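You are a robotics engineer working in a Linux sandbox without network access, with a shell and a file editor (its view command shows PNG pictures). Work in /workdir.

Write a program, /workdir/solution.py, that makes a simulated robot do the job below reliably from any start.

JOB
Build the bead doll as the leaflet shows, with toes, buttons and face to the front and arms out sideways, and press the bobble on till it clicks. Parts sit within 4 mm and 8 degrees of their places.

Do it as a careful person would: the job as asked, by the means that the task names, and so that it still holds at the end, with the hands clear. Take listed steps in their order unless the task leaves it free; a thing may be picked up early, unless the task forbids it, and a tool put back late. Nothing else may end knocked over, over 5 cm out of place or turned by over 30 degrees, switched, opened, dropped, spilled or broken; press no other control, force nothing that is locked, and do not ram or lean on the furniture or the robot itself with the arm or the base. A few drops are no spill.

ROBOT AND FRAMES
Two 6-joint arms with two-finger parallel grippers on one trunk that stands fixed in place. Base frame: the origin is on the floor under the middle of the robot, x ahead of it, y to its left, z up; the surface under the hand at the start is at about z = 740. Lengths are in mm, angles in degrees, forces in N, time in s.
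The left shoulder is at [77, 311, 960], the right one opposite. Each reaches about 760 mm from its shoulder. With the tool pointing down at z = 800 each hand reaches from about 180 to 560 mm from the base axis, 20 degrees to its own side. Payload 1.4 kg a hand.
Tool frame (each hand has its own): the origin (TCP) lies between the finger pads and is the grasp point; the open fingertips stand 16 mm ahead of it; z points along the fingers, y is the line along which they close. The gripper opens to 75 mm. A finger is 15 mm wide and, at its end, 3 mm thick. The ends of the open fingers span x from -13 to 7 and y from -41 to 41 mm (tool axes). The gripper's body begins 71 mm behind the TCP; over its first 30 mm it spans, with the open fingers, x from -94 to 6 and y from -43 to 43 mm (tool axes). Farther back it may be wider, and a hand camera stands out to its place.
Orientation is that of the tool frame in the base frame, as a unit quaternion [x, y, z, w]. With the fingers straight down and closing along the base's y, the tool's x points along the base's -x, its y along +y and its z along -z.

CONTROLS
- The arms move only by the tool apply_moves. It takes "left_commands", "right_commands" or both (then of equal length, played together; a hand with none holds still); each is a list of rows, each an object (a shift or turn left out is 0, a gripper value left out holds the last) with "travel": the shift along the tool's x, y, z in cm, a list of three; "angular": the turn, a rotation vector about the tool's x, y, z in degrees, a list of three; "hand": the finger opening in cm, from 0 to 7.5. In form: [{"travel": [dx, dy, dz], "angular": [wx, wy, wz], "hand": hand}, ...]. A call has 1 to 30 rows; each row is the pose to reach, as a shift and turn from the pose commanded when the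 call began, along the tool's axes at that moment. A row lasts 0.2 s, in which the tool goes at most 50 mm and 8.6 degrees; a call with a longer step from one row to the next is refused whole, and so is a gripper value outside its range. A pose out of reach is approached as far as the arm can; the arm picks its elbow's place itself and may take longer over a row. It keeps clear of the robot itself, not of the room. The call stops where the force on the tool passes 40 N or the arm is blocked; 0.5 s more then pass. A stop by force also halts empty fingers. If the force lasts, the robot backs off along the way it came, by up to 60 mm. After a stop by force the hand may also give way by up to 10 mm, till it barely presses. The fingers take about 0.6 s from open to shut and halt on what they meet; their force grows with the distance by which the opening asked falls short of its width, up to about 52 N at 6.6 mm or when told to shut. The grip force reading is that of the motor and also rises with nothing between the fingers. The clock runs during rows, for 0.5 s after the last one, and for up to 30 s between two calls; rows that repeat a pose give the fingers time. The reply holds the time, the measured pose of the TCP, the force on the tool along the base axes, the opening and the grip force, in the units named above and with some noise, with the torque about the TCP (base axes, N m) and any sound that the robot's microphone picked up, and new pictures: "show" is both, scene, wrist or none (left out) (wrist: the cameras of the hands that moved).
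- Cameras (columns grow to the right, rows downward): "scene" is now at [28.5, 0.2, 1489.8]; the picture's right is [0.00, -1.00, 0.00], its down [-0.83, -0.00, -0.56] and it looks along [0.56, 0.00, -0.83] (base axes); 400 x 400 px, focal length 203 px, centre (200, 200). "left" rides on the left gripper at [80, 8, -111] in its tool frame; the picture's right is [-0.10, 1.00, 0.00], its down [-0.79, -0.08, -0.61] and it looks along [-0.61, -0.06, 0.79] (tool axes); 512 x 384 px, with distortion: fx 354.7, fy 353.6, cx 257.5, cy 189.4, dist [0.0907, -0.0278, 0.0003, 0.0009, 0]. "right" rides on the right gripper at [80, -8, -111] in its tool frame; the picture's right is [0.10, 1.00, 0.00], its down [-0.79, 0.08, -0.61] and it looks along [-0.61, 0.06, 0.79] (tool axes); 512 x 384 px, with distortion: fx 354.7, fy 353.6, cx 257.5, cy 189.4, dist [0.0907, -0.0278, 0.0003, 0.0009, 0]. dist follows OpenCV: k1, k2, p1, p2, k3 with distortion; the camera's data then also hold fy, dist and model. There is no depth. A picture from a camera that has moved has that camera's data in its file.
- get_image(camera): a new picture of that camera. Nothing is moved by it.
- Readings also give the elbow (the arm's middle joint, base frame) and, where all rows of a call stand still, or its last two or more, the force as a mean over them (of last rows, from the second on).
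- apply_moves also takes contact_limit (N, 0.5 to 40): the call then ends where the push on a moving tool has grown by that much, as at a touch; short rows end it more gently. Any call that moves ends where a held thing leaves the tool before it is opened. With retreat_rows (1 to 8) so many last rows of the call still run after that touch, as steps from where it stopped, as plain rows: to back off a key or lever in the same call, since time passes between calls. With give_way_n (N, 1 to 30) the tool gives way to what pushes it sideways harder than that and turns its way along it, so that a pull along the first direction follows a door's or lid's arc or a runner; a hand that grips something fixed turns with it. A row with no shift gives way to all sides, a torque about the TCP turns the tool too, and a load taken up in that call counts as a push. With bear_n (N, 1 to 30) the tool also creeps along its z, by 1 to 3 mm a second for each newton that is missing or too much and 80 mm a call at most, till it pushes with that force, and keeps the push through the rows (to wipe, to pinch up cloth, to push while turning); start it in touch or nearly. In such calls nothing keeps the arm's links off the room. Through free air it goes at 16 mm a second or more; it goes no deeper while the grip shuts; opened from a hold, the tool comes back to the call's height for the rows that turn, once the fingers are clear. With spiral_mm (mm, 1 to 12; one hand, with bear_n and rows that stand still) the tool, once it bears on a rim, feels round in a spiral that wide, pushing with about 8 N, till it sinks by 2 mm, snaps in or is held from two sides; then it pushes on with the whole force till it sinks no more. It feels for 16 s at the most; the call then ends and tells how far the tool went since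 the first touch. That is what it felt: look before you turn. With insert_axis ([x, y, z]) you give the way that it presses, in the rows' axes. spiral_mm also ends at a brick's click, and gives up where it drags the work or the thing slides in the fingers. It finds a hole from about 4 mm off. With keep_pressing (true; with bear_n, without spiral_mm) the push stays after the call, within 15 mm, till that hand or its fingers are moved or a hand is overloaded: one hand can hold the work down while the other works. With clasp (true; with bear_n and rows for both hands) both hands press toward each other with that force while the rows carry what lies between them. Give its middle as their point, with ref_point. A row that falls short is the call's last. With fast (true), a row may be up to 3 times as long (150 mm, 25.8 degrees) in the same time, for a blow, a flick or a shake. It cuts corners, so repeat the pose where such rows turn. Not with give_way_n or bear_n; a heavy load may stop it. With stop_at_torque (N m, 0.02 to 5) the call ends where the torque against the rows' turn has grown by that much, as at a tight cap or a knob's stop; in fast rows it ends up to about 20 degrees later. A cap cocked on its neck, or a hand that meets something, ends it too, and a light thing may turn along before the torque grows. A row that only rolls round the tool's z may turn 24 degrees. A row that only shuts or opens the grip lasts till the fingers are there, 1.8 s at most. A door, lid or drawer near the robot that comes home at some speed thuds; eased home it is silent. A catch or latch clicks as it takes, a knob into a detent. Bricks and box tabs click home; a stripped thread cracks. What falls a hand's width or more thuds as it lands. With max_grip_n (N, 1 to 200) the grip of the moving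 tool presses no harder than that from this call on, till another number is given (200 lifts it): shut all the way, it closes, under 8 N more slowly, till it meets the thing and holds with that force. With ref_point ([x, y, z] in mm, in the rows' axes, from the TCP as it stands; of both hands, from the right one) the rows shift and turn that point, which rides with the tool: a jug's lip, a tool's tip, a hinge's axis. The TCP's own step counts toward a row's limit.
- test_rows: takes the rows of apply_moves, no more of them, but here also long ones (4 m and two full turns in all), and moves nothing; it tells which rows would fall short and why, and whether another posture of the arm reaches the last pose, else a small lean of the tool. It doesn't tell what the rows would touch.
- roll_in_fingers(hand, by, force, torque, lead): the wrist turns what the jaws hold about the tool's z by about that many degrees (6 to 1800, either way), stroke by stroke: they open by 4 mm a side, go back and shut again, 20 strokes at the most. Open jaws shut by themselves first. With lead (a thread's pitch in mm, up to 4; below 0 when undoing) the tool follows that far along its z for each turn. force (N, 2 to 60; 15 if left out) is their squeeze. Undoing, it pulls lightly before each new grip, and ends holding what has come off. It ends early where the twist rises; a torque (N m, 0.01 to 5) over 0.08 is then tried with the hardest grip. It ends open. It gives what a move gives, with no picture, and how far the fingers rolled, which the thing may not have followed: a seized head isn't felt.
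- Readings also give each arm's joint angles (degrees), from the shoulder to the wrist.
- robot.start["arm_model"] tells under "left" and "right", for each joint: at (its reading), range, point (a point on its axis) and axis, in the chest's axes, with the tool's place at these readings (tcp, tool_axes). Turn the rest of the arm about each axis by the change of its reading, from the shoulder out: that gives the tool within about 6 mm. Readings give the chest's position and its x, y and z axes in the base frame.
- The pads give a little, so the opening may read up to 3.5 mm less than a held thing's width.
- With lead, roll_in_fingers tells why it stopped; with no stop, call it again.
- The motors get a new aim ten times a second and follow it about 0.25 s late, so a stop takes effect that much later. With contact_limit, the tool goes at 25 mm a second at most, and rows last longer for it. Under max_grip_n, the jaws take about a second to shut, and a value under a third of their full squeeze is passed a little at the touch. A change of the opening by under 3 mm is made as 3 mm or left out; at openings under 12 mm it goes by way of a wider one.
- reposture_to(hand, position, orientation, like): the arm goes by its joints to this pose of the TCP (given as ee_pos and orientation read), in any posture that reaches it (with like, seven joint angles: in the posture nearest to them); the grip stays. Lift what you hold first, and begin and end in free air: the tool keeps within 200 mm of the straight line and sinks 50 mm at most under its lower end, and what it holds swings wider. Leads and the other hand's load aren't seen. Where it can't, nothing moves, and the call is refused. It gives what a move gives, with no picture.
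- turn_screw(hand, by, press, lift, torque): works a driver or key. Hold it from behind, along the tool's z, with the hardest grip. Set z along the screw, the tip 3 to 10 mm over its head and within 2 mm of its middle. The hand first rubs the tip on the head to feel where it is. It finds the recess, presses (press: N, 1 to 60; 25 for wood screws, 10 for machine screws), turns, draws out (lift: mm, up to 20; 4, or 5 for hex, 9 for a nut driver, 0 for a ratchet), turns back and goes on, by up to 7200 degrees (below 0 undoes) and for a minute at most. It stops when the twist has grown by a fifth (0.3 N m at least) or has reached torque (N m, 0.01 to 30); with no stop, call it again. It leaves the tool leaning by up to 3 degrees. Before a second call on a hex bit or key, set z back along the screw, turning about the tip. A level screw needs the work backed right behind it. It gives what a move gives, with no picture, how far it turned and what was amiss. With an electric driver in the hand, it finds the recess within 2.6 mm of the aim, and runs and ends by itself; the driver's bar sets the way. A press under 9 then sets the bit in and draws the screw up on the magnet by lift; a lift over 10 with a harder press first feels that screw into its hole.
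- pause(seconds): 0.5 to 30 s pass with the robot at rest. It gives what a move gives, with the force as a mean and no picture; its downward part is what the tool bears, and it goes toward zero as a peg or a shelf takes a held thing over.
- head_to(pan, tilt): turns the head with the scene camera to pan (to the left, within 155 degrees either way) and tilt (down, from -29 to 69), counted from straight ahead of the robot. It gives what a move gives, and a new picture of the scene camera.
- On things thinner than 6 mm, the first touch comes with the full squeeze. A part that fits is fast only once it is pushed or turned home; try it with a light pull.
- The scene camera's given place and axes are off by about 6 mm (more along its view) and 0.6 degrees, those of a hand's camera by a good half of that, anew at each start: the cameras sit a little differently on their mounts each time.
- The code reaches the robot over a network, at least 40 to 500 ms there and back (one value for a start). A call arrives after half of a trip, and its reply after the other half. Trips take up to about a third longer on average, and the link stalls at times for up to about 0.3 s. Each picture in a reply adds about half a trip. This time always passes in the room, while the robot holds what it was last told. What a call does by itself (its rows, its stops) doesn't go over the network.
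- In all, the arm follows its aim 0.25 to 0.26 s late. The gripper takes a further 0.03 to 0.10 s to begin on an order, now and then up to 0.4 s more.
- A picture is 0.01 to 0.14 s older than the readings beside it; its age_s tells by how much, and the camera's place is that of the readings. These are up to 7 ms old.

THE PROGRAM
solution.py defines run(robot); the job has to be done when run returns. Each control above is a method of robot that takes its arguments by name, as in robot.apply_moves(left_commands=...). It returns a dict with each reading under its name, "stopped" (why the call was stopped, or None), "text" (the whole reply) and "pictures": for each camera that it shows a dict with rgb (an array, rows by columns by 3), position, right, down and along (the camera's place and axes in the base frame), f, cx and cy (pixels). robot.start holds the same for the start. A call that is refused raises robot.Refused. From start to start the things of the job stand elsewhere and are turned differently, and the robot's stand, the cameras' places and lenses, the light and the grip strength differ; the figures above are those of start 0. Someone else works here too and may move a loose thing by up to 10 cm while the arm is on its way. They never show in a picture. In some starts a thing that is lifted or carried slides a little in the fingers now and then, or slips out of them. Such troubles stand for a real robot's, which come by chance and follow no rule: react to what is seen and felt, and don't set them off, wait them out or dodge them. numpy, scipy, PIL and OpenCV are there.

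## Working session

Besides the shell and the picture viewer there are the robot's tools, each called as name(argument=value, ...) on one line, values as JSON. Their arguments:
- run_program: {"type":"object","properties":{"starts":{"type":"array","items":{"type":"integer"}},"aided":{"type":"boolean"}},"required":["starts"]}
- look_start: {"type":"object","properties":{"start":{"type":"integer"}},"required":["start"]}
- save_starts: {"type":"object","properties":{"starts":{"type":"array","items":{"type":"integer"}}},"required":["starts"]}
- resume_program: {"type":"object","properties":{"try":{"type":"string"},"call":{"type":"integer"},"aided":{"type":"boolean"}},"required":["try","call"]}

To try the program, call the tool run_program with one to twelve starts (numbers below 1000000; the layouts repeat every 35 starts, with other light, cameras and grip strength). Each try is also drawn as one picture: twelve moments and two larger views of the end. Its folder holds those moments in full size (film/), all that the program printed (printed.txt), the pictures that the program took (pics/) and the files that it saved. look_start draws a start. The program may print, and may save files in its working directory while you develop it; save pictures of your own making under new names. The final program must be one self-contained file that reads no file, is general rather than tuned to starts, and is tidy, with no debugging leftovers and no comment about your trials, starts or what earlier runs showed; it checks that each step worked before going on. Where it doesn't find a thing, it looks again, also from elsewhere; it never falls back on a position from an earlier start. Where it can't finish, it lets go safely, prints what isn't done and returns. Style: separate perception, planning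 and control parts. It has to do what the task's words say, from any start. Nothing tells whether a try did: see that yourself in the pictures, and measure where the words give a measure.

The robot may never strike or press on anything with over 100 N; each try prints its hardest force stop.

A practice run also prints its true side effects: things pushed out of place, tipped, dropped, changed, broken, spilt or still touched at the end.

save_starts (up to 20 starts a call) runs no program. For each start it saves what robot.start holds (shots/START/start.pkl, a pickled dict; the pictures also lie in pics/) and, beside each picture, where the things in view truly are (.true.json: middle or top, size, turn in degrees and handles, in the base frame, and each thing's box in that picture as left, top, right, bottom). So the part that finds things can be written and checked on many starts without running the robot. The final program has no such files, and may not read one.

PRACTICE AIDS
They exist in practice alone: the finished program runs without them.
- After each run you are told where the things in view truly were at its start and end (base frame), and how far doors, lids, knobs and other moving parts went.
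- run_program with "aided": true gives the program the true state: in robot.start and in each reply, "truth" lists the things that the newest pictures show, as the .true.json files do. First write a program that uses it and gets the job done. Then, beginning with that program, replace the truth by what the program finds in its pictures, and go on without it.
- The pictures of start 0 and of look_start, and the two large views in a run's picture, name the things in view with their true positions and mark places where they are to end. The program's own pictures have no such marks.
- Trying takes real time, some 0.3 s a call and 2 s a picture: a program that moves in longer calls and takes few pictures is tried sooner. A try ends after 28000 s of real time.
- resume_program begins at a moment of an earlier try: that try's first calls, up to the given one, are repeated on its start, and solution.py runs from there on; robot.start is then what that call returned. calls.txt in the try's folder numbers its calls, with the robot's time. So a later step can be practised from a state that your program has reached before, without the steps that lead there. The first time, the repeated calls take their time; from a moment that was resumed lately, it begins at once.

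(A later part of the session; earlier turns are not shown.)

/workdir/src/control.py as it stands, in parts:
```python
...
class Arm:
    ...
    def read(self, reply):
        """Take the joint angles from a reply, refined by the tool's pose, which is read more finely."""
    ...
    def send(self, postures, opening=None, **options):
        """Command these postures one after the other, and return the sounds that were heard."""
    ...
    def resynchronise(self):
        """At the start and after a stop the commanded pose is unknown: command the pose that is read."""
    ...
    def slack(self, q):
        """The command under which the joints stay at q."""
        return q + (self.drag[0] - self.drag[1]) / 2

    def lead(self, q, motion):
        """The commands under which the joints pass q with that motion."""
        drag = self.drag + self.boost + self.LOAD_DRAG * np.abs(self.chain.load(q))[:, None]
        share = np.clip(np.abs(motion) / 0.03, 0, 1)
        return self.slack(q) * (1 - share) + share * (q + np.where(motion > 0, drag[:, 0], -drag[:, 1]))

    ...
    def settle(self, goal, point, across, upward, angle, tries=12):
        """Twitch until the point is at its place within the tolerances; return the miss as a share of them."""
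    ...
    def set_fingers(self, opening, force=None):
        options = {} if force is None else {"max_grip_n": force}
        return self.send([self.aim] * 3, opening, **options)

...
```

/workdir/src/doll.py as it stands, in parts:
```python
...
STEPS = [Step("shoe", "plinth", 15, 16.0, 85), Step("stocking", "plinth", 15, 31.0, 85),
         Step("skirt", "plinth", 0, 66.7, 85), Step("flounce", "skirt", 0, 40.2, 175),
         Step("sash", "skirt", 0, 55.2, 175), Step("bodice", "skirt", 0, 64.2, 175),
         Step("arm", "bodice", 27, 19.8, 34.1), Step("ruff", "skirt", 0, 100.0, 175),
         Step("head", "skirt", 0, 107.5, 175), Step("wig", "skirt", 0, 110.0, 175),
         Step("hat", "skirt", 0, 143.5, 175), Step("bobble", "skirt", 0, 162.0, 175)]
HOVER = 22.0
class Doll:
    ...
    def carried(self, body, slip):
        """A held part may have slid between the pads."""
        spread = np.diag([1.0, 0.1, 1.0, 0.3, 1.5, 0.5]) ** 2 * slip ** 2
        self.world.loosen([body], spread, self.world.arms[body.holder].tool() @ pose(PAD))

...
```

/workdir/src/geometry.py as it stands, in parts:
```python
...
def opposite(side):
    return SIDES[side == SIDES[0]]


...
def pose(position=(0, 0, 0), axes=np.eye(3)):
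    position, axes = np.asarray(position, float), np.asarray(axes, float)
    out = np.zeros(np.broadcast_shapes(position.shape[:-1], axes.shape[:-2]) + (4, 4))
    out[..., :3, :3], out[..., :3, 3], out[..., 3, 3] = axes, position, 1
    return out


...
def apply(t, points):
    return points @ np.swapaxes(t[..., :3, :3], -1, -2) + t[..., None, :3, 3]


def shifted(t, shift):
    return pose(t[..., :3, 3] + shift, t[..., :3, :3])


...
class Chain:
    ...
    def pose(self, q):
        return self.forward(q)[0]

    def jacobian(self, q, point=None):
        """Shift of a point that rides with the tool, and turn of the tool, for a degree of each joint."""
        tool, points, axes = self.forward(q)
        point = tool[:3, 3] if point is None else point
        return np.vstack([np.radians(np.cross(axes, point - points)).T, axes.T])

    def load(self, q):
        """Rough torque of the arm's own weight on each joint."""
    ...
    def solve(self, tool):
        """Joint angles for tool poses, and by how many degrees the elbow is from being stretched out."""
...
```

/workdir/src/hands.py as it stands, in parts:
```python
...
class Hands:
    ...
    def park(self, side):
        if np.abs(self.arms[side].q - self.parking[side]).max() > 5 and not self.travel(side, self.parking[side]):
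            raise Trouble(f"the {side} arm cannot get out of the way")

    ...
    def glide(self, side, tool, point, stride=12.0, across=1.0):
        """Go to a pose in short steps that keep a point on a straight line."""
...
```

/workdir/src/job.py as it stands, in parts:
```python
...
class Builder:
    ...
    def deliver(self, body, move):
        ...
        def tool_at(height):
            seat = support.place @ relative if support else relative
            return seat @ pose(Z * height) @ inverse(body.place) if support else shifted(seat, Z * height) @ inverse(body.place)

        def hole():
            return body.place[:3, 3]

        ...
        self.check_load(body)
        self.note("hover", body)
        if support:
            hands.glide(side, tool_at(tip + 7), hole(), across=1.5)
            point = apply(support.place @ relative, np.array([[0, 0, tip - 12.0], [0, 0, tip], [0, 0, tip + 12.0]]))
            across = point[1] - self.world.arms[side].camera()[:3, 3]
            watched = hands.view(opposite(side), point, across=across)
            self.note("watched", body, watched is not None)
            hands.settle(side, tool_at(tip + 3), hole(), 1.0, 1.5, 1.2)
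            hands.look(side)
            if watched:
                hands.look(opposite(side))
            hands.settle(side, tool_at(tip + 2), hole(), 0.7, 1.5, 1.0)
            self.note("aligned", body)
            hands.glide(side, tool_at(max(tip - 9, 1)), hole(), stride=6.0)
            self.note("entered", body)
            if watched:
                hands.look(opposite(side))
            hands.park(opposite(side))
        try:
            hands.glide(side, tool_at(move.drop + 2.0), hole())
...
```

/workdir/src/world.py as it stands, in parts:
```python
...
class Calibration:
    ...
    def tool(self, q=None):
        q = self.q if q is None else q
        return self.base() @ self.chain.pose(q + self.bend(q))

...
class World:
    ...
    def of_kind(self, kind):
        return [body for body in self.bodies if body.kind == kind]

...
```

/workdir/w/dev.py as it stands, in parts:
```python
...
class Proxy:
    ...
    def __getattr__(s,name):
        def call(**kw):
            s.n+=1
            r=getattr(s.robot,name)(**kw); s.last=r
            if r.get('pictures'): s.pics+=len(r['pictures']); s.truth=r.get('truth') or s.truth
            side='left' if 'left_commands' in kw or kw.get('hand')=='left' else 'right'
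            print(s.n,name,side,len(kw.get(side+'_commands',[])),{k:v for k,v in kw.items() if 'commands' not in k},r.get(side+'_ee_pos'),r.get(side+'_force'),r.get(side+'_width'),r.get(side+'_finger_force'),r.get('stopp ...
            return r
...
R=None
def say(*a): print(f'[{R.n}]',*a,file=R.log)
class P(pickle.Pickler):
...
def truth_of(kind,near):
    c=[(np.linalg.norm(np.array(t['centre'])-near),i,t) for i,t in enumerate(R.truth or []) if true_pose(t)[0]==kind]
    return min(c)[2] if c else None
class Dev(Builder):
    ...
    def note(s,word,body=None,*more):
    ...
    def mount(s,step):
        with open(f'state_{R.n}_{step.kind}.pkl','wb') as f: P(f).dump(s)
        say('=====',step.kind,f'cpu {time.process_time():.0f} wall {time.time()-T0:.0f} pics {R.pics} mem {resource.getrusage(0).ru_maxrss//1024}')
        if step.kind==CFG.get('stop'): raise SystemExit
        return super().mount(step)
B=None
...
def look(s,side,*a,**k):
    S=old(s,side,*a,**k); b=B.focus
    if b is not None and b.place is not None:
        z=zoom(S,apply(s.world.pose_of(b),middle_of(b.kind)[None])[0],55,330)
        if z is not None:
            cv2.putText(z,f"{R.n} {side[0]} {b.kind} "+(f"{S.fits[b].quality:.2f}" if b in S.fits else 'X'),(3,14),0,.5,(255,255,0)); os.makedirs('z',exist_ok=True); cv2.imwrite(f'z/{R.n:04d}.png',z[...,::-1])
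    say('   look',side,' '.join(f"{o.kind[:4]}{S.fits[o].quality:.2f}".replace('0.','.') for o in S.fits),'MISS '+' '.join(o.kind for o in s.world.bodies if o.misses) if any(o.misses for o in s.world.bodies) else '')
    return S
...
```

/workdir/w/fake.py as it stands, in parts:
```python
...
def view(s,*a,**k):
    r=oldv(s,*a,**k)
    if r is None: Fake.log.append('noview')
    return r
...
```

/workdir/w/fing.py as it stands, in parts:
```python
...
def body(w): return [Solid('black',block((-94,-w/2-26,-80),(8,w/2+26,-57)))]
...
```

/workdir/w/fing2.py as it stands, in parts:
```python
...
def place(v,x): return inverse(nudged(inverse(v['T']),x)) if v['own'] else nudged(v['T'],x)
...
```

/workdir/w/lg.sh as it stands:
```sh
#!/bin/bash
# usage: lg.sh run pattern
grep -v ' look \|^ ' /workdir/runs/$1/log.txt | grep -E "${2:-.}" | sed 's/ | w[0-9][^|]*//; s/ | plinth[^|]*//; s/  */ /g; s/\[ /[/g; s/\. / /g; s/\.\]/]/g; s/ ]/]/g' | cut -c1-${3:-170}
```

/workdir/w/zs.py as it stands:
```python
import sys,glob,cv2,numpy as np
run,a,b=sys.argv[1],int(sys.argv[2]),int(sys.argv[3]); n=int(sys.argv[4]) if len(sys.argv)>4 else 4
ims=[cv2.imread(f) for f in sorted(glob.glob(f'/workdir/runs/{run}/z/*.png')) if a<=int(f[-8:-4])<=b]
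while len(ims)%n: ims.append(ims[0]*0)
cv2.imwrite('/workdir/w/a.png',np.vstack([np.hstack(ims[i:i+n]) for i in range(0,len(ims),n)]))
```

```bash
cd /workdir; python - <<'E'
import re
s=open('src/job.py').read()
old=s[s.index("            hands.settle(side, tool_at(tip + 3), hole(), 1.0, 1.5, 1.2)"):s.index("            if watched:\n                hands.look(opposite(side))\n            hands.park")]
new='''            for attempt in range(5):
                hands.settle(side, tool_at(tip + 3), hole(), 1.0, 1.5, 1.2)
                hands.look(side)
                if watched:
                    hands.look(opposite(side))
                hands.settle(side, tool_at(tip + 2), hole(), 0.7, 1.5, 1.0)
                self.note("aligned", body)
                try:
                    hands.glide(side, tool_at(max(tip - 9, 1)), hole(), stride=4.0)
                    break
                except Trouble:
                    self.note("missed", body)
            self.note("entered", body)
'''
s=s.replace(old,new)
open('src/job.py','w').write(s)
E
cat > solution.py <<'E'
import sys; sys.path.insert(0,'/workdir/w')
import dev
def do(B):
    for step in dev.STEPS[7:]: B.mount(step)
def run(robot): dev.run(robot,dict(stop='bobble',state='/workdir/runs/019_start2/state_489_arm.pkl',do=do))
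E
```

```text
(no output)
```

resume_program(try="019_start2", call=489, aided=true)

```text
start 2: the program ran to its end; ended at 1310 s after 228 calls; force stops 0; side effects: none; picture: runs/020_start2/film.png
truly, at the start (base frame, mm): doll plinth middle [393.0, 132.0, 783.0], turned -52.0 degrees; doll shoe middle [260.0, 210.0, 747.0], turned 96.0 degrees; striped doll stocking middle [404.0, 18.0, 758.0], turned -176.0 degrees; doll shoe middle [315.0, 8.0, 747.0], turned -67.0 degrees; striped doll stocking middle [285.0, -63.0, 758.0], turned 108.0 degrees; doll skirt middle [349.0, 289.0, 827.0], turned 76.0 degrees; doll flounce middle [516.0, 67.0, 747.0], turned -88.0 degrees; doll sash middle [411.0, 394.0, 744.0], turned 23.0 degrees; doll bodice middle [323.0, -121.0, 758.0], turned -153.0 degrees; doll arm middle [591.0, 154.0, 780.0], turned -20.0 degrees; doll arm middle [528.0, 177.0, 780.0], turned 160.0 degrees; doll ruff middle [336.0, 382.0, 744.0], turned -133.0 degrees; doll head middle [238.0, 98.0, 756.0], turned 25.0 degrees; doll wig middle [185.0, 253.0, 757.0], turned 79.0 degrees; doll hat middle [451.0, -134.0, 748.0], turned -143.0 degrees; hat bobble middle [388.0, -47.0, 749.0], turned 148.0 degrees
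truly, at the end (base frame, mm): doll plinth middle [393.0, 132.0, 783.0], turned -52.0 degrees; doll skirt middle [394.0, 132.0, 894.0], turned 128.0 degrees; doll flounce middle [393.0, 132.0, 854.0], turned -100.0 degrees; doll bodice middle [394.0, 133.0, 888.0], turned -51.0 degrees; doll ruff middle [394.0, 133.0, 910.0], turned 126.0 degrees; doll head middle [394.0, 132.0, 931.0], turned -51.0 degrees; doll wig middle [395.0, 133.0, 937.0], turned -51.0 degrees; doll hat middle [394.0, 132.0, 962.0], turned -125.0 degrees; arm rest middle [559.0, 166.0, 773.0], turned -20.0 degrees; bead doll leaflet middle [679.0, 319.0, 873.0], turned -54.0 degrees; pink kit box lid flap middle [314.0, 475.0, 741.0], turned to 0.0 degrees (shut 90.0, open 0.0)
truly, parts that move: pink kit box lid flap turns from 90 (shut) to 0 (open) degrees: 0 at the start, 0 to 0 on the way, 0 at the end; pink kit box right lid wing turns from 90 (shut) to 0 (open) degrees: 0 at the start, 0 to 0 on the way, 0 at the end; pink kit box lid turns from 90 (shut) to 0 (open) degrees: 0 at the start, 0 to 0 on the way, 0 at the end
```

```bash
cd /workdir; w/lg.sh 020_start2 'plan|closed|aligned|missed|lowered|released|held|Trou|END|====='; ls runs/020_start2
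```

```text
[489] ===== ruff cpu 1 wall 0 pics 0 mem 85
[489] plan ruff est [335.6 382 739.9] y0.0 t0.1 | true [336 382 740] y-133 t0 | left h80p30>h-31p30 cost 1.3 drop 0.0 to [392.6 132.1 907.4]
[508] closed ruff est [335.6 382.9 740.7] y0.0 t0.9 | true [337 386 740] y-123 t0
[512] plan ruff est [335.8 383.6 776.1] y0.1 t1.2 | true [337 386 775] y-123 t0| left h80p29>h-31p31 cost 0.8 drop 0.0 to [392.6 132.1 907.4]
[522] aligned ruff est [392.7 131.9 985.6] y-111.3 t0.3 | true [394 132 986] y126 t0
[535] lowered ruff est [392.4 132.2 909.5] y-111.4 t0.3 | true [393 132 909] y126 t0
[540] released ruff est [392.4 132.3 907.4] y-111.0 t0.4 | true [393 132 907] y126 t0
[540] ===== head cpu 6 wall 107 pics 12 mem 117
[540] plan head est [238.3 98 740.1] y24.8 t0.0 | true [238 98 740] y25 t0 | right h105p50>h29p50 cost 1.5 drop 0.0 to [392.5 132.3 914.9]
[553] closed head est [238.8 98.2 740.3] y25.9 t0.2 | true [239 98 740] y26 t1
[557] plan head est [237.4 96.9 773.5] y26.1 t0.5 | true [238 97 773] y26 t1| right h105p50>h28p51 cost 0.7 drop 0.0 to [392.5 132.3 914.9]
[567] aligned head est [392.2 132.3 985.7] y-51.4 t1.0 | true [392 133 984] y-52 t1
[583] lowered head est [392.6 131.7 916.3] y-51.3 t0.2 | true [393 132 915] y-51 t0
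[590] released head est [392.3 132.5 915.6] y-50.6 t0.4 | true [393 132 915] y-51 t0
[590] ===== wig cpu 10 wall 215 pics 24 mem 121
[590] plan wig est [185.6 252.9 739.7] y78.5 t0.1 | true [185 253 740] y79 t0 | left h-12p-30>h-141p-30 cost 3.2 drop 0.0 to [392.3 132.5 917.3]
[607] closed wig est [185.6 252.8 739.8] y79.2 t0.7 | true [185 253 740] y79 t0
[611] plan wig est [186.4 252.5 774.9] y78.9 t1.1 | true [186 253 774] y79 t1| left h-12p-30>h-142p-31 cost 1.2 drop 0.0 to [392.3 132.5 917.4]
[625] aligned wig est [391.5 132.2 985.9] y-51.2 t0.6 | true [393 134 986] y-51 t1
[650] lowered wig est [393.9 133.4 920.8] y-51.1 t0.9 | true [393 132 920] y-51 t1
[658] released wig est [392.2 132.1 918] y-51.5 t0.6 | true [394 133 921] y-51 t0
[658] ===== hat cpu 16 wall 354 pics 36 mem 133
[658] plan hat est [450.5 -133.8 739.7] y0.0 t0.1 | true [451 -134 740] y-143 t0 | left h-60p40>h-31p40 cost 1.5 drop 0.0 to [391.9 132.1 950.9]
[672] closed hat est [450.1 -134.2 739.8] y0.6 t0.1 | true [450 -134 740] y-143 t0
[676] plan hat est [450.4 -135.1 774.7] y0.8 t1.0 | true [451 -135 775] y-143 t1| left h-60p40>h-42p40 cost 0.8 drop 0.0 to [391.9 132.2 950.9]
[688] aligned hat est [392.2 132.5 984.8] y18.6 t0.8 | true [393 133 984] y-125 t1
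[711] lowered hat est [393.1 130.8 954.2] y18.5 t0.4 | true [393 132 954] y-125 t0
[717] released hat est [392.6 130.6 954.4] y18.0 t0.2 | true [394 132 954] y-125 t0
[717] ===== bobble cpu 20 wall 519 pics 48 mem 133
[717] END cpu 20 wall 519 pics 48
calls.txt
film
film.png
log.txt
moves.txt
pics
printed.txt
solution.py
state_489_ruff.pkl
state_540_head.pkl
state_590_wig.pkl
state_658_hat.pkl
state_717_bobble.pkl
twitch.txt
z
```

View /workdir/runs/020_start2/film.png

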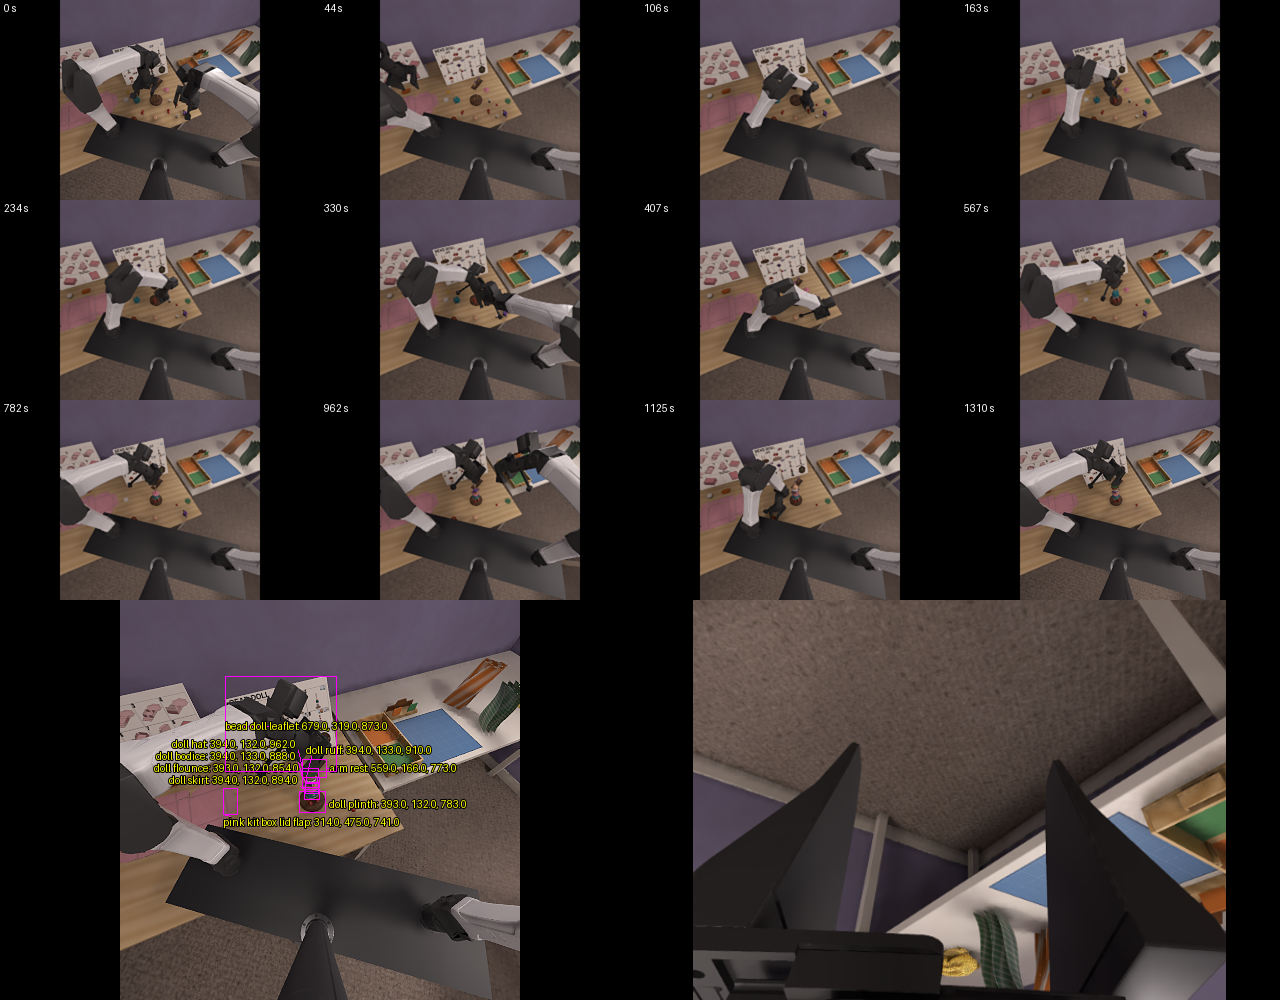

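```bash
cd /workdir; python w/zs.py 020_start2 583 717 5; grep -n "^7[01][0-9] \|^69[0-9] " runs/020_start2/moves.txt | cut -c1-200 | head -30
```

```text
201:690 apply_moves left 5 {} [390.3, 133.2, 1004.4] [0.2, -0.4, 0.2] 29.6 30.7 None {}
202:691 apply_moves left 3 {} [390.5, 133.6, 1004.5] [0.1, -0.1, -0.9] 29.6 31.2 None {}
203:692 apply_moves left 3 {} [390.0, 131.9, 1004.4] [-0.5, -0.8, 0.0] 29.6 31.0 None {}
204:693 apply_moves left 3 {} [390.1, 131.6, 1001.7] [-0.3, -0.4, -0.7] 29.6 31.1 None {}
205:694 apply_moves right 1 {'show': 'wrist'} [369.4, 26.7, 1058.1] [0.4, 0.3, -0.2] 75.0 0.1 None {"right joints allow a turn about the tool's z of": [150.0, -90.0]}
206:695 apply_moves right 22 {} [230.6, -468.6, 1033.1] [0.2, 0.2, -0.1] 75.0 0.1 None {"right joints allow a turn about the tool's z of": [150.0, -100.0]}
207:696 apply_moves left 6 {} [389.1, 131.9, 989.1] [-0.4, -0.8, 0.1] 29.6 30.6 None {}
208:697 apply_moves left 6 {} [391.1, 132.2, 981.6] [-0.1, -0.4, 0.7] 29.6 31.1 None {}
209:698 apply_moves left 3 {} [390.2, 131.5, 981.0] [-0.9, 0.0, 0.4] 29.6 30.6 None {}
210:699 apply_moves left 1 {'show': 'wrist'} [390.2, 131.5, 981.1] [-0.1, -0.5, 0.8] 29.6 30.9 None {}
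211:700 apply_moves left 3 {} [390.1, 131.5, 980.9] [0.4, 0.0, 0.1] 29.6 30.3 None {}
212:701 apply_moves left 3 {} [390.1, 131.3, 980.9] [0.9, -0.2, 1.3] 29.6 31.1 None {}
213:702 apply_moves left 3 {} [390.7, 131.9, 981.0] [0.3, 1.0, 1.5] 29.6 31.1 None {}
214:703 apply_moves left 3 {} [390.6, 131.5, 981.1] [-0.3, -0.4, 2.1] 29.6 30.7 None {}
215:704 apply_moves left 3 {} [391.0, 131.1, 981.1] [-0.1, 0.1, 2.2] 29.6 30.9 None {}
216:705 apply_moves left 3 {} [390.7, 130.9, 980.9] [-0.9, -0.6, 0.9] 29.6 31.2 None {}
217:706 apply_moves left 3 {} [390.5, 130.9, 981.0] [0.1, -0.5, 1.6] 29.6 30.8 None {}
218:707 apply_moves left 3 {} [390.4, 130.4, 980.8] [-0.6, 0.3, 1.7] 29.6 30.4 None {}
219:708 apply_moves left 3 {} [390.4, 130.4, 980.8] [0.1, 1.2, 2.1] 29.6 30.6 None {}
220:709 apply_moves left 3 {} [390.5, 130.4, 980.8] [0.0, -0.1, 2.3] 29.6 30.9 None {}
221:710 apply_moves left 3 {} [391.0, 129.9, 981.2] [-0.4, -0.1, 2.0] 29.6 31.1 None {}
222:711 apply_moves left 4 {} [390.8, 130.7, 980.8] [-0.3, 0.5, 1.3] 29.6 30.3 None {}
223:712 apply_moves left 3 {} [390.7, 130.8, 980.8] [-0.5, 0.7, -0.3] 49.6 0.0 None {}
224:713 apply_moves left 4 {} [390.6, 130.8, 987.4] [0.2, -0.4, 0.4] 49.6 0.0 None {}
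225:714 apply_moves left 5 {} [390.3, 130.6, 993.7] [0.2, -0.4, -0.6] 49.6 0.2 None {}
226:715 apply_moves left 9 {} [390.2, 130.5, 1014.2] [0.1, 0.6, -0.1] 49.6 0.2 None {}
227:716 apply_moves left 3 {} [390.2, 130.5, 1014.2] [1.3, -0.1, 0.4] 75.0 0.0 None {}
228:717 apply_moves left 1 {'show': 'wrist'} [390.1, 130.5, 1014.1] [0.6, 0.0, 0.5] 75.0 0.0 None {}
```

View /workdir/w/a.png

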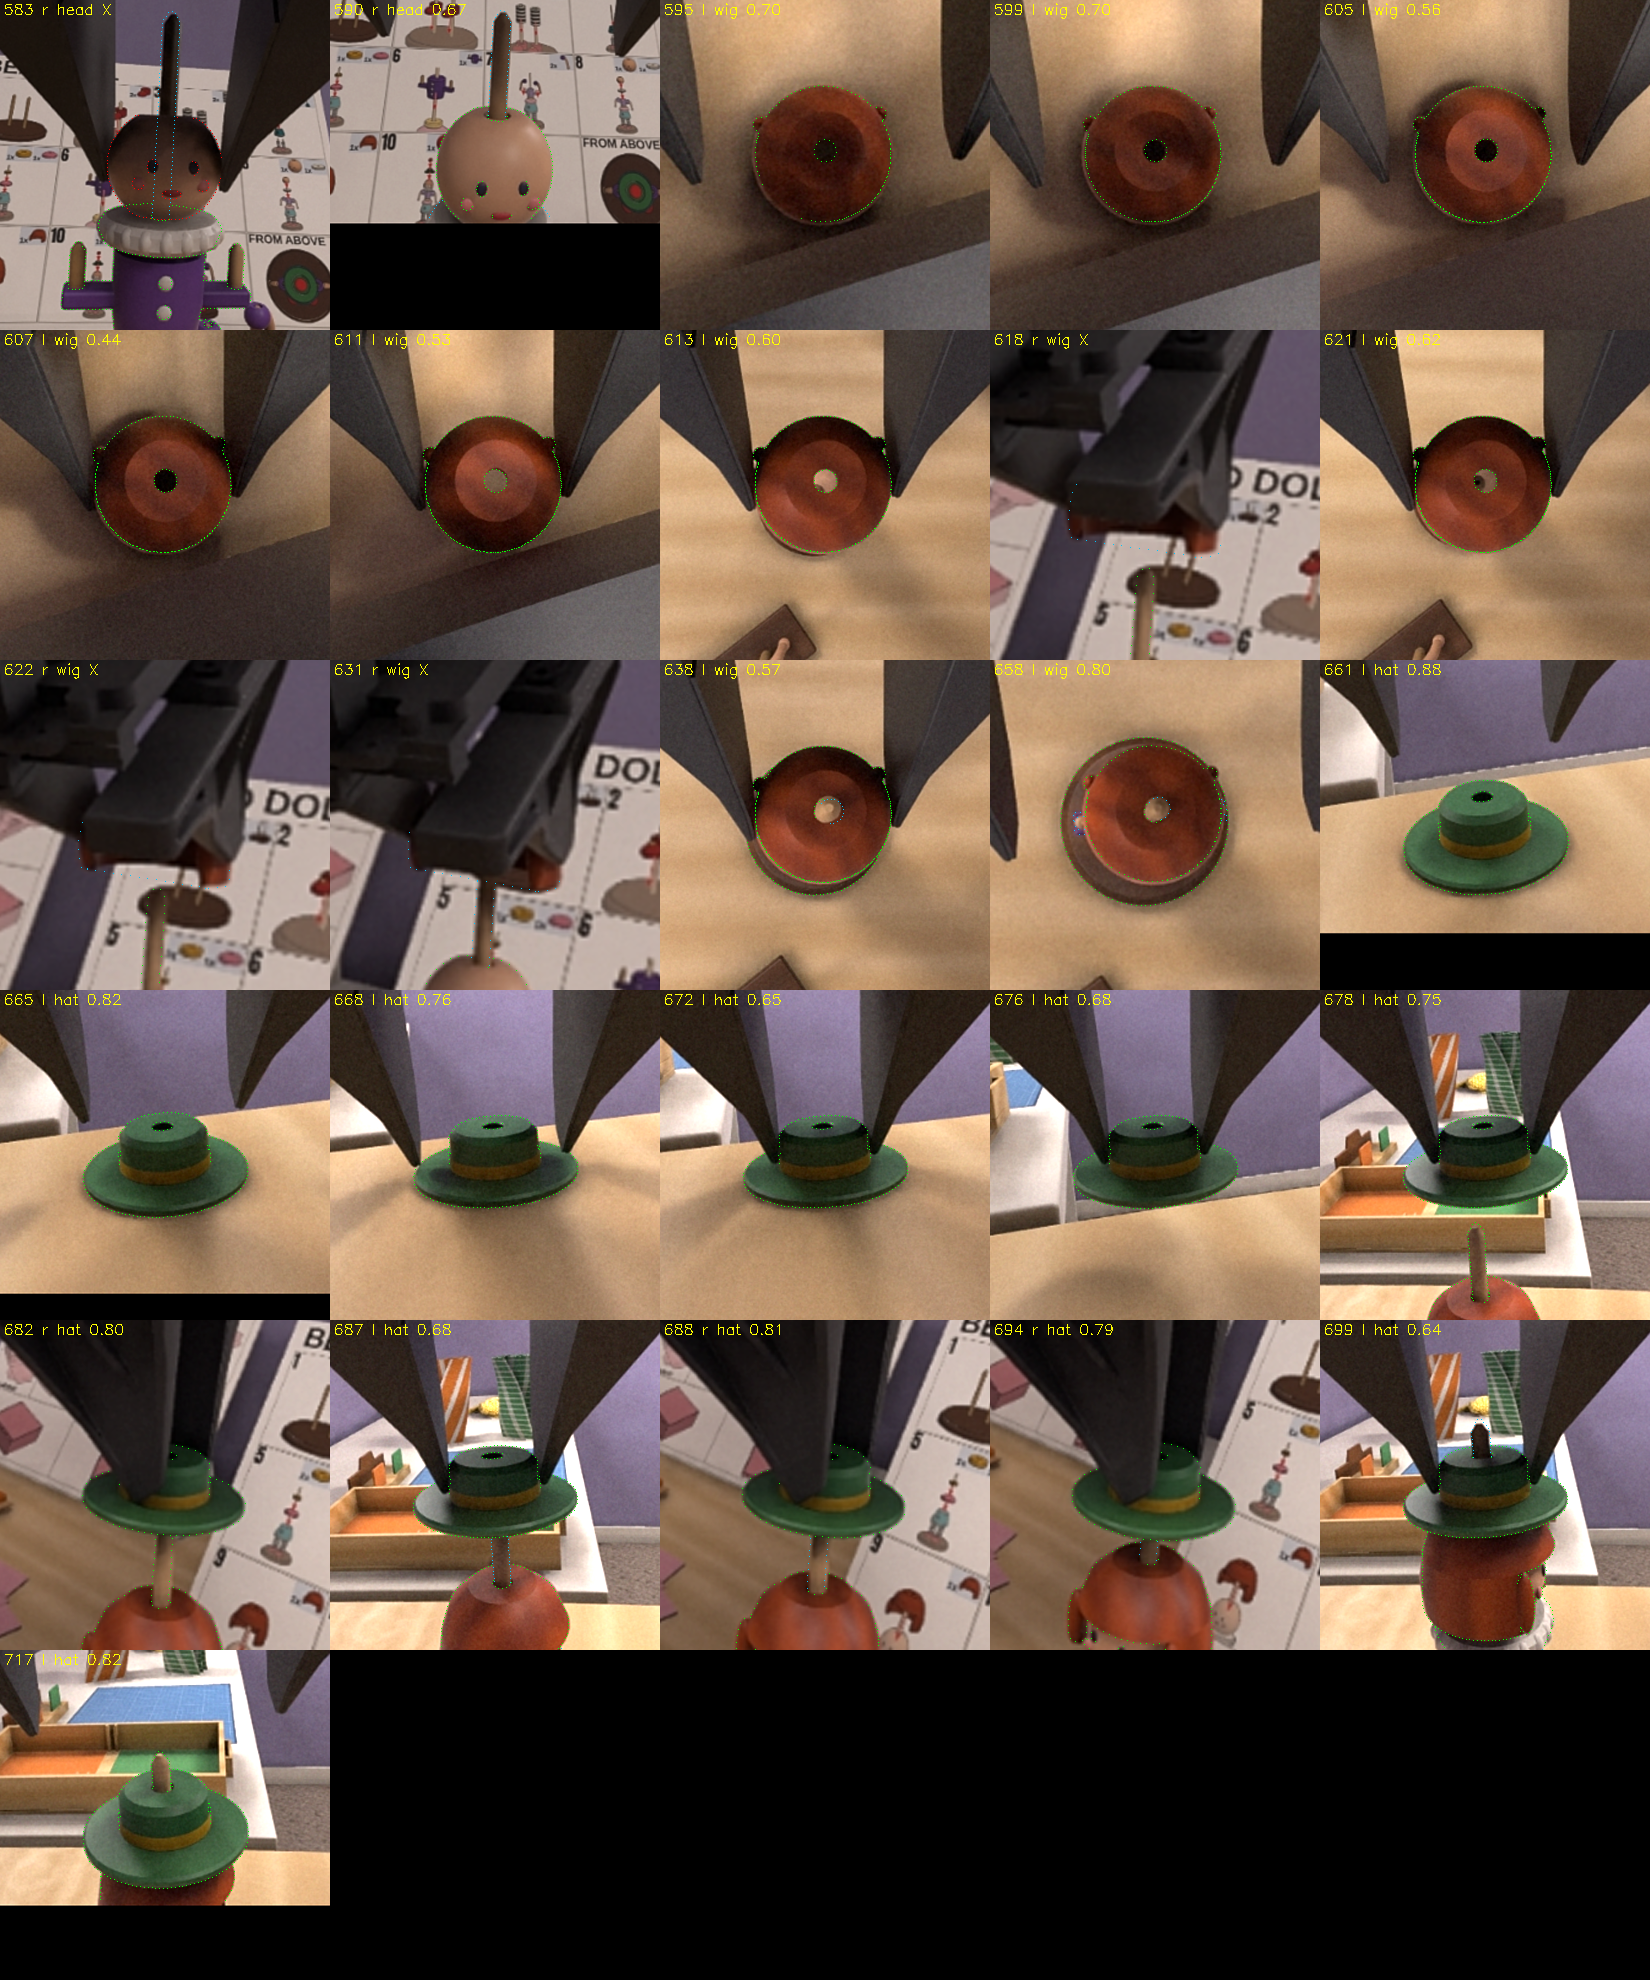

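```bash
cd /workdir; sed -i 's/Step("wig", "skirt", 0, 110.0, 175)/Step("wig", "skirt", 0, 113.2, 175)/; s/Step("hat", "skirt", 0, 143.5, 175), Step("bobble", "skirt", 0, 162.0, 175)/Step("hat", "skirt", 0, 146.8, 175), Step("bobble", "skirt", 0, 162.5, 175)/' src/doll.py
cat > solution.py <<'E'
import sys; sys.path.insert(0,'/workdir/w')
import dev
from dev import *
def release(B,body,move,support,relative):
    hands,side=B.hands,body.holder; arm=B.arms[side]; R=dev.R
    with open(f'state_{R.n}_press.pkl','wb') as f: dev.P(f).dump(B)
    arm.set_fingers(0,200)
    hands.look(side); B.note('gripped',body)
    for force in (5,10,16,24,30):
        down=list(map(float,-hands.tool(side)[2,:3]))
        r=R.apply_moves(**{side+'_commands':[dict(travel=[0,0,0])]*10},bear_n=force,insert_axis=down)
        arm.read(r); say(force,r['text'].replace('\n',' | ')[:900] if force==5 else {k:v for k,v in r.items() if k not in R.start or k in(side+'_force',side+'_ee_pos')})
        say([l for l in r['text'].split('\n') if not l.startswith(('left','right','chest','head','time'))])
        arm.resynchronise(); B.doll.carried(body,1.0); hands.look(side); B.note('pressed',body)
    old(B,body,move,support,relative)
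    hands.park(side); hands.view(opposite(side),body.place[None,:3,3]); B.note('checked',body)
old=dev.Dev.release; dev.Dev.release=release
def do(B):
    B.mount(dev.STEPS[-1])
def run(robot): dev.run(robot,dict(state='/workdir/runs/020_start2/state_717_bobble.pkl',do=do))
E
```

```text
(no output)
```

resume_program(try="020_start2", call=717, aided=true)

```text
start 2: the program ran to its end; ended at 1458 s after 89 calls; force stops 0; side effects: none; picture: runs/021_start2/film.png
truly, at the start (base frame, mm): doll plinth middle [393.0, 132.0, 783.0], turned -52.0 degrees; doll shoe middle [260.0, 210.0, 747.0], turned 96.0 degrees; striped doll stocking middle [404.0, 18.0, 758.0], turned -176.0 degrees; doll shoe middle [315.0, 8.0, 747.0], turned -67.0 degrees; striped doll stocking middle [285.0, -63.0, 758.0], turned 108.0 degrees; doll skirt middle [349.0, 289.0, 827.0], turned 76.0 degrees; doll flounce middle [516.0, 67.0, 747.0], turned -88.0 degrees; doll sash middle [411.0, 394.0, 744.0], turned 23.0 degrees; doll bodice middle [323.0, -121.0, 758.0], turned -153.0 degrees; doll arm middle [591.0, 154.0, 780.0], turned -20.0 degrees; doll arm middle [528.0, 177.0, 780.0], turned 160.0 degrees; doll ruff middle [336.0, 382.0, 744.0], turned -133.0 degrees; doll head middle [238.0, 98.0, 756.0], turned 25.0 degrees; doll wig middle [185.0, 253.0, 757.0], turned 79.0 degrees; doll hat middle [451.0, -134.0, 748.0], turned -143.0 degrees; hat bobble middle [388.0, -47.0, 749.0], turned 148.0 degrees
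truly, at the end (base frame, mm): doll plinth middle [395.0, 133.0, 783.0], turned -54.0 degrees; doll skirt middle [395.0, 133.0, 894.0], turned 126.0 degrees; doll flounce middle [395.0, 134.0, 854.0], turned -98.0 degrees; doll sash middle [395.0, 134.0, 866.0], turned -98.0 degrees; doll bodice middle [395.0, 133.0, 889.0], turned -40.0 degrees; doll arm middle [591.0, 154.0, 780.0], turned -20.0 degrees; doll arm middle [528.0, 177.0, 780.0], turned 160.0 degrees; doll ruff middle [395.0, 133.0, 910.0], turned 139.0 degrees; doll head middle [395.0, 133.0, 931.0], turned -34.0 degrees; doll wig middle [395.0, 134.0, 937.0], turned -21.0 degrees; doll hat middle [395.0, 133.0, 962.0], turned -102.0 degrees; pink kit box right lid wing middle [190.0, 493.0, 741.0], turned to 0.0 degrees (shut 90.0, open 0.0); pink kit box lid flap middle [314.0, 475.0, 741.0], turned to 0.0 degrees (shut 90.0, open 0.0); pink kit box lid middle [261.0, 548.0, 741.0], turned to 0.0 degrees (shut 90.0, open 0.0); arm rest middle [559.0, 166.0, 773.0], turned -20.0 degrees; pink kit box back wall middle [205.0, 625.0, 741.0], turned to -0.0 degrees (shut 90.0, open 0.0)
truly, parts that move: pink kit box lid flap turns from 90 (shut) to 0 (open) degrees: 0 at the start, 0 to 0 on the way, 0 at the end; pink kit box right lid wing turns from 90 (shut) to 0 (open) degrees: 0 at the start, 0 to 0 on the way, 0 at the end; pink kit box lid turns from 90 (shut) to 0 (open) degrees: 0 at the start, 0 to 0 on the way, 0 at the end; pink kit box back wall turns from 90 (shut) to 0 (open) degrees: -0 at the start, -0 to -0 on the way, -0 at the end
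```

```bash
cd /workdir; w/lg.sh 021_start2 . 420; awk '$1>=745' runs/021_start2/moves.txt | cut -c1-150 | head -62 | sed 's/apply_moves//; s/ None {}//'
```

```text
[717] ===== bobble cpu 0 wall 0 pics 0 mem 86
[717] plan bobble est [387.8 -47.1 740] y0.0 t0.0 | left h-20p40>h19p40 cost 4.0 drop 0.0 to [392.4 131.1 969.8]
[730] before closing bobble est [387.8 -47 740] y0.0 t0.0 | true [388 -47 740] y148 t0
[732] closed bobble est [387.6 -47.8 740.2] y-0.2 t0.0 | true [388 -46 740] y132 t0
[737] lifted bobble est [388.5 -48.3 777.8] y-0.3 t1.2 | true [389 -46 778] y132 t1
[737] plan bobble est [388.5 -48.3 777.8] y-0.3 t1.2 | true [389 -46 778] y132 t1| left h-20p41>h-71p39 cost 4.0 drop 0.0 to [392.3 131.1 969.8]
[739] hover bobble est [389.4 132.5 1006.2] y-51.1 t0.6 | true [390 133 1006] y81 t1
[745] watched bobble est [393.5 132.6 988.3] y-51.1 t0.2 | true [395 133 988] y81 t1
[755] aligned bobble est [392.7 131.6 983.6] y-51.4 t0.8 | true [394 132 986] y81 t1
[758] entered bobble est [393.1 131.9 975.1] y-51.5 t0.4 | true [394 132 986] y81 t1
[775] lowered bobble est [393.7 129.8 973] y-51.3 t0.5 | true [395 133 973] y81 t1
[777] gripped bobble est [393.5 130.3 972.7] y-51.3 t0.4 | true [395 131 973] y82 t0
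[778] 5 time_s: 1407.8 | left_ee_pos: [400.1, 129.9, 994.9] | left_orientation: [0.547, 0.757, -0.179, 0.309] | left_force: [0.9, 0.6, 5.3] | left_mean force: [0.95, 0.11, 4.52] | left_wrist_torque: [0.01, 0.09, 0.0] | left_width: 18.6 | left_finger_force: 51.9 | left_joint angles: [18.3, 2.1, 0.0, 104.5, 42.2, 60.5, -45.0] | left_elbow: [88.1, 291.1, 1224.1] | right_ee_pos: [229.8, -471.6, 1031.0] | right_orientatio
[778] []
[780] pressed bobble est [401.1 127.8 973.6] y-51.3 t2.6 | true [402 128 973] y82 t2
[781] 10 {'left_ee_pos': [408.8, 124.2, 995.3], 'left_force': [-0.5, 1.5, 9.2]}
[781] []
[783] pressed bobble est [410.5 121.1 974.5] y-51.9 t6.6 | true [411 121 974] y82 t3
[784] 16 {'left_ee_pos': [426.2, 111.4, 995.8], 'left_force': [-1.5, 1.2, 10.1]}
[784] []
[786] pressed bobble est [430 106.4 975.9] y-53.4 t14.9 | true [429 107 975] y85 t6
[787] 24 {'left_ee_pos': [447.4, 95.1, 993.7], 'left_force': [-1.4, 0.5, 11.2]}
[787] []
[789] pressed bobble est [454.1 87.1 975.7] y-55.9 t26.1 | true [452.0, 89.0, 985.0] y88 t14
[790] 30 {'left_ee_pos': [460.0, 80.9, 991.3], 'left_force': [-2.7, 0.3, 11.4]}
[790] []
[792] pressed bobble est [467.8 71.1 975.3] y-57.8 t35.0 | true [464.0, 73.0, 983.0] y90 t14
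[803] released bobble est [404.3 138.1 968] y-51.8 t4.4 | true [303.0, 236.0, 749.0] y-69 t180
[806] checked bobble est [406.5 141.9 968.5] y-50.5 t4.0
[806] END cpu 6 wall 416 pics 19
745  right 1 {'show': 'wrist'} [305.6, 75.5, 1062.5] [0.5, 1.0, -0.1] 75.0 0.1 None {"right joints allow a turn about the tool's z of": [10
746  left 3 {} [393.6, 134.4, 1009.1] [-0.5, -0.1, -0.4] 18.8 30.8
747  left 3 {} [393.7, 134.1, 1008.1] [0.1, 0.3, -0.7] 18.8 30.1
748  left 1 {'show': 'wrist'} [393.7, 134.0, 1008.2] [-0.5, 0.2, 0.0] 18.8 30.8
749  right 1 {'show': 'wrist'} [305.6, 75.5, 1062.4] [1.1, -0.5, -0.4] 75.0 0.0 None {"right joints allow a turn about the tool's z of": [1
750  left 3 {} [393.2, 134.1, 1007.9] [0.6, -0.3, 0.4] 18.8 30.9
751  left 3 {} [392.7, 133.7, 1007.7] [-0.7, 0.2, -0.2] 18.8 30.7
752  left 3 {} [393.8, 134.6, 1003.7] [0.1, 0.2, 0.4] 18.8 30.6
753  left 3 {} [392.9, 134.2, 1008.3] [-0.5, -0.6, -0.2] 18.8 31.0
754  left 3 {} [393.2, 134.6, 1008.1] [-0.8, -0.1, -0.2] 18.8 30.6
755  left 3 {} [393.3, 134.1, 1005.0] [0.4, -0.6, -0.8] 18.8 30.4
756  left 3 {} [393.3, 133.6, 1004.3] [0.1, 0.2, 0.3] 18.8 30.7
757  left 5 {} [392.8, 133.8, 999.3] [-0.3, 0.0, 0.2] 18.8 30.3
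758  left 3 {} [393.5, 134.2, 996.6] [0.4, 0.4, 0.0] 18.8 30.2
759  right 1 {'show': 'wrist'} [305.6, 75.5, 1062.3] [-0.1, 0.4, 0.4] 75.0 0.1 None {"right joints allow a turn about the tool's z of": [10
760  right 22 {} [229.5, -471.7, 1031.1] [-0.5, -0.4, -0.1] 75.0 0.1 None {"right joints allow a turn about the tool's z of": [150.0, -100.
761  left 3 {} [393.6, 134.3, 996.8] [-0.9, 0.4, -0.3] 18.8 30.7
762  left 3 {} [393.8, 134.5, 994.8] [-1.2, 0.3, 0.2] 18.8 30.3
763  left 1 {'show': 'wrist'} [393.8, 134.5, 994.9] [0.2, 0.0, 0.4] 18.8 30.9
764  left 3 {} [393.7, 133.9, 994.7] [1.4, -0.2, 1.3] 18.8 30.4
765  left 3 {} [394.0, 134.3, 994.6] [-0.9, -0.6, 1.4] 18.8 30.5
766  left 3 {} [394.0, 133.4, 994.7] [0.6, 1.1, 2.0] 18.8 30.8
767  left 3 {} [394.3, 132.9, 994.6] [-0.8, -0.5, 2.5] 18.8 30.9
768  left 3 {} [394.2, 133.0, 994.7] [-1.9, -1.2, 0.2] 18.8 30.8
769  left 3 {} [393.5, 134.8, 995.0] [1.4, -0.6, 0.8] 18.8 30.3
770  left 3 {} [392.9, 133.8, 994.6] [-0.9, 0.1, 1.1] 18.8 30.3
771  left 3 {} [393.3, 133.9, 994.7] [0.3, 1.2, 2.5] 18.8 30.7
772  left 3 {} [394.0, 133.8, 994.9] [0.4, -0.1, 1.4] 18.8 30.6
773  left 3 {} [394.3, 132.4, 994.5] [-1.0, 1.0, 2.3] 18.8 30.2
774  left 3 {} [394.1, 132.2, 994.7] [0.5, 0.7, 1.2] 18.8 30.3
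775  left 4 {} [394.0, 132.2, 994.6] [-0.1, 0.3, 2.2] 18.8 30.2
776  left 3 {'max_grip_n': 200} [394.0, 132.1, 994.7] [0.0, 0.2, 1.3] 18.6 52.1
777  left 1 {'show': 'wrist'} [394.0, 132.1, 994.7] [1.2, 1.0, 1.6] 18.6 51.9
778  left 10 {'bear_n': 5, 'insert_axis': [0.6384873953117172, -0.014017273168429996, 0.7695046212213288]} [400.1, 129.9, 994.9] [0.9, 0.6,
779 reposture_to left 0 {'hand': 'left', 'position': [400.1, 129.9, 994.9], 'orientation': [0.547, 0.757, -0.179, 0.309], 'like': [18.3, 2.1, 0.0, 104
780  left 1 {'show': 'wrist'} [401.0, 129.8, 995.7] [-0.8, 0.2, 2.5] 18.6 51.5
781  left 10 {'bear_n': 10, 'insert_axis': [0.6590297226746252, -0.04277037699805682, 0.7508998065540102]} [408.8, 124.2, 995.3] [-0.5, 1.5
782 reposture_to left 0 {'hand': 'left', 'position': [408.8, 124.2, 995.3], 'orientation': [0.549, 0.741, -0.179, 0.342], 'like': [18.2, 1.3, 0.0, 107
783  left 1 {'show': 'wrist'} [409.3, 123.6, 996.6] [0.3, 1.0, 2.0] 18.6 51.3
784  left 10 {'bear_n': 16, 'insert_axis': [0.698845211057255, -0.08621380047229306, 0.7100581325430079]} [426.2, 111.4, 995.8] [-1.5, 1.2,
785 reposture_to left 0 {'hand': 'left', 'position': [426.2, 111.4, 995.8], 'orientation': [0.556, 0.705, -0.178, 0.403], 'like': [18.1, 0.7, 0.0, 111
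786  left 1 {'show': 'wrist'} [426.6, 110.4, 997.9] [-1.6, 0.9, 3.1] 18.4 51.8
787  left 10 {'bear_n': 24, 'insert_axis': [0.7662423969976904, -0.17433174624477712, 0.6184505083630217]} [447.4, 95.1, 993.7] [-1.4, 0.5,
788 reposture_to left 0 {'hand': 'left', 'position': [447.4, 95.1, 993.7], 'orientation': [0.561, 0.65, -0.173, 0.483], 'like': [18.1, 1.3, 0.0, 119.0
789  left 1 {'show': 'wrist'} [447.9, 92.8, 996.8] [-0.8, 0.0, 2.1] 18.2 51.9
790  left 10 {'bear_n': 30, 'insert_axis': [0.8250687722249292, -0.29888586235107506, 0.47950887623265326]} [460.0, 80.9, 991.3] [-2.7, 0.3
791 reposture_to left 0 {'hand': 'left', 'position': [460.0, 80.9, 991.3], 'orientation': [0.558, 0.6, -0.179, 0.545], 'like': [18.2, 3.4, 0.0, 124.9,
792  left 1 {'show': 'wrist'} [459.7, 78.6, 994.9] [-0.1, 0.6, 2.2] 18.0 52.3
793  left 3 {} [460.8, 78.8, 995.3] [0.3, 0.0, -0.3] 28.0 0.0 None {'heard': 'thud'}
794  left 5 {} [463.5, 79.4, 1000.2] [0.2, -0.5, -0.8] 28.0 0.1
795  left 4 {} [462.1, 80.0, 1000.0] [-2.1, 0.2, -0.5] 28.0 0.1
796  left 3 {} [463.3, 79.3, 1002.5] [-0.1, 0.8, -0.6] 28.0 0.1
797  left 5 {} [464.8, 79.2, 1012.9] [-1.0, 0.1, -0.4] 28.0 0.1
798  left 3 {} [462.3, 79.1, 1009.6] [-1.6, 0.5, 0.1] 28.0 0.1
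799  left 5 {} [463.7, 78.6, 1015.7] [-1.0, 0.5, -0.8] 28.0 0.0
800  left 4 {} [464.8, 80.2, 1018.3] [0.2, 0.0, -0.2] 28.0 0.1
801  left 9 {} [465.1, 78.8, 1040.9] [-0.7, -0.1, -0.6] 28.0 0.1
802  left 3 {} [465.1, 79.0, 1040.7] [0.4, -0.6, -0.4] 60.0 0.1
803  left 1 {'show': 'wrist'} [465.1, 79.0, 1040.7] [-0.9, 0.6, -0.2] 60.0 0.1
804  left 24 {} [234.1, 472.5, 1028.3] [0.6, 0.5, 0.6] 60.0 0.1
805  right 30 {} [385.7, 95.5, 1001.8] [-2.3, -2.4, -1.5] 75.0 0.2 None {"right joints allow a turn about the tool's z of": [130.0, -100.0]
806  right 1 {'show': 'wrist'} [385.8, 95.5, 1001.9] [-1.9, -3.2, -2.1] 75.0 0.0 None {"right joints allow a turn about the tool's z of": [
```

```bash
cd /workdir; ls runs/021_start2/*.pkl; cat > solution.py <<'E'
import sys; sys.path.insert(0,'/workdir/w')
import dev
from dev import *
def do(B):
    R=dev.R; body=B.world.of_kind('bobble')[0]; hands,side=B.hands,body.holder; arm=B.arms[side]
    np.set_printoptions(precision=2)
    arm.set_fingers(0,200)
    K=np.array([1.4,1.4,1.4,.175,.175,.175]); point=body.place[:3,3]
    q0=arm.q.copy(); T0=arm.chain.pose(q0); p0=apply(T0,point[None])[0]; fix=np.zeros(6); data=[]
    for force in [0,2,4,6,8,10,12,14,16,18,20,22,24,26,20,14,8,2]:
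        T=arm.chain.pose(arm.q); p=apply(T,point[None])[0]; J=arm.chain.jacobian(arm.q,p)
        goal=arm.chain.solve(shifted(T0,Z*(p[2]-p0[2])))[0]
        fix+=0.7*(goal-arm.q)
        down=np.linalg.solve(J,[0,0,-1,0,0,0]); lever=np.degrees(J[2])/1000
        cmd=arm.lead(goal[None],down[None])[0]-force*lever/K+fix
        heard=arm.send([*np.linspace(arm.aim,cmd,4)[1:],cmd,cmd,cmd],show='wrist'); r=arm.reply
        w=np.r_[r.get(side+'_mean force',r[side+'_force']),r[side+'_wrist_torque']]; Jt=arm.chain.jacobian(arm.q)
        tau=-(np.degrees(Jt[:3]).T@w[:3]/1000+Jt[3:].T@w[3:])
        est=apply(hands.tool(side),point[None])[0]; t=dev.truth_of('bobble',est); pl=dev.truth_of('plinth',est)
        say(force,'w',w,'dq',cmd-arm.q,'tau',tau,'est',est.round(1),'true',t['centre'],t['tilt'],pl and (pl['centre'],pl['tilt']),r.get('heard'))
        data.append((force,cmd,arm.q.copy(),w,tau,est,t,lever))
        if np.hypot(*(p-p0)[:2])>9: break
    say('lever',lever,'load',arm.chain.load(arm.q),'sag',B.world.arms[side].values[18:24])
    pickle.dump(data,open('press.pkl','wb'))
    arm.send([arm.slack(arm.q)]*3); hands.look(side); B.note('pressed',body)
def run(robot): dev.run(robot,dict(state='/workdir/runs/021_start2/state_775_press.pkl',do=do))
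E
```

```text
runs/021_start2/state_717_bobble.pkl
runs/021_start2/state_775_press.pkl
```

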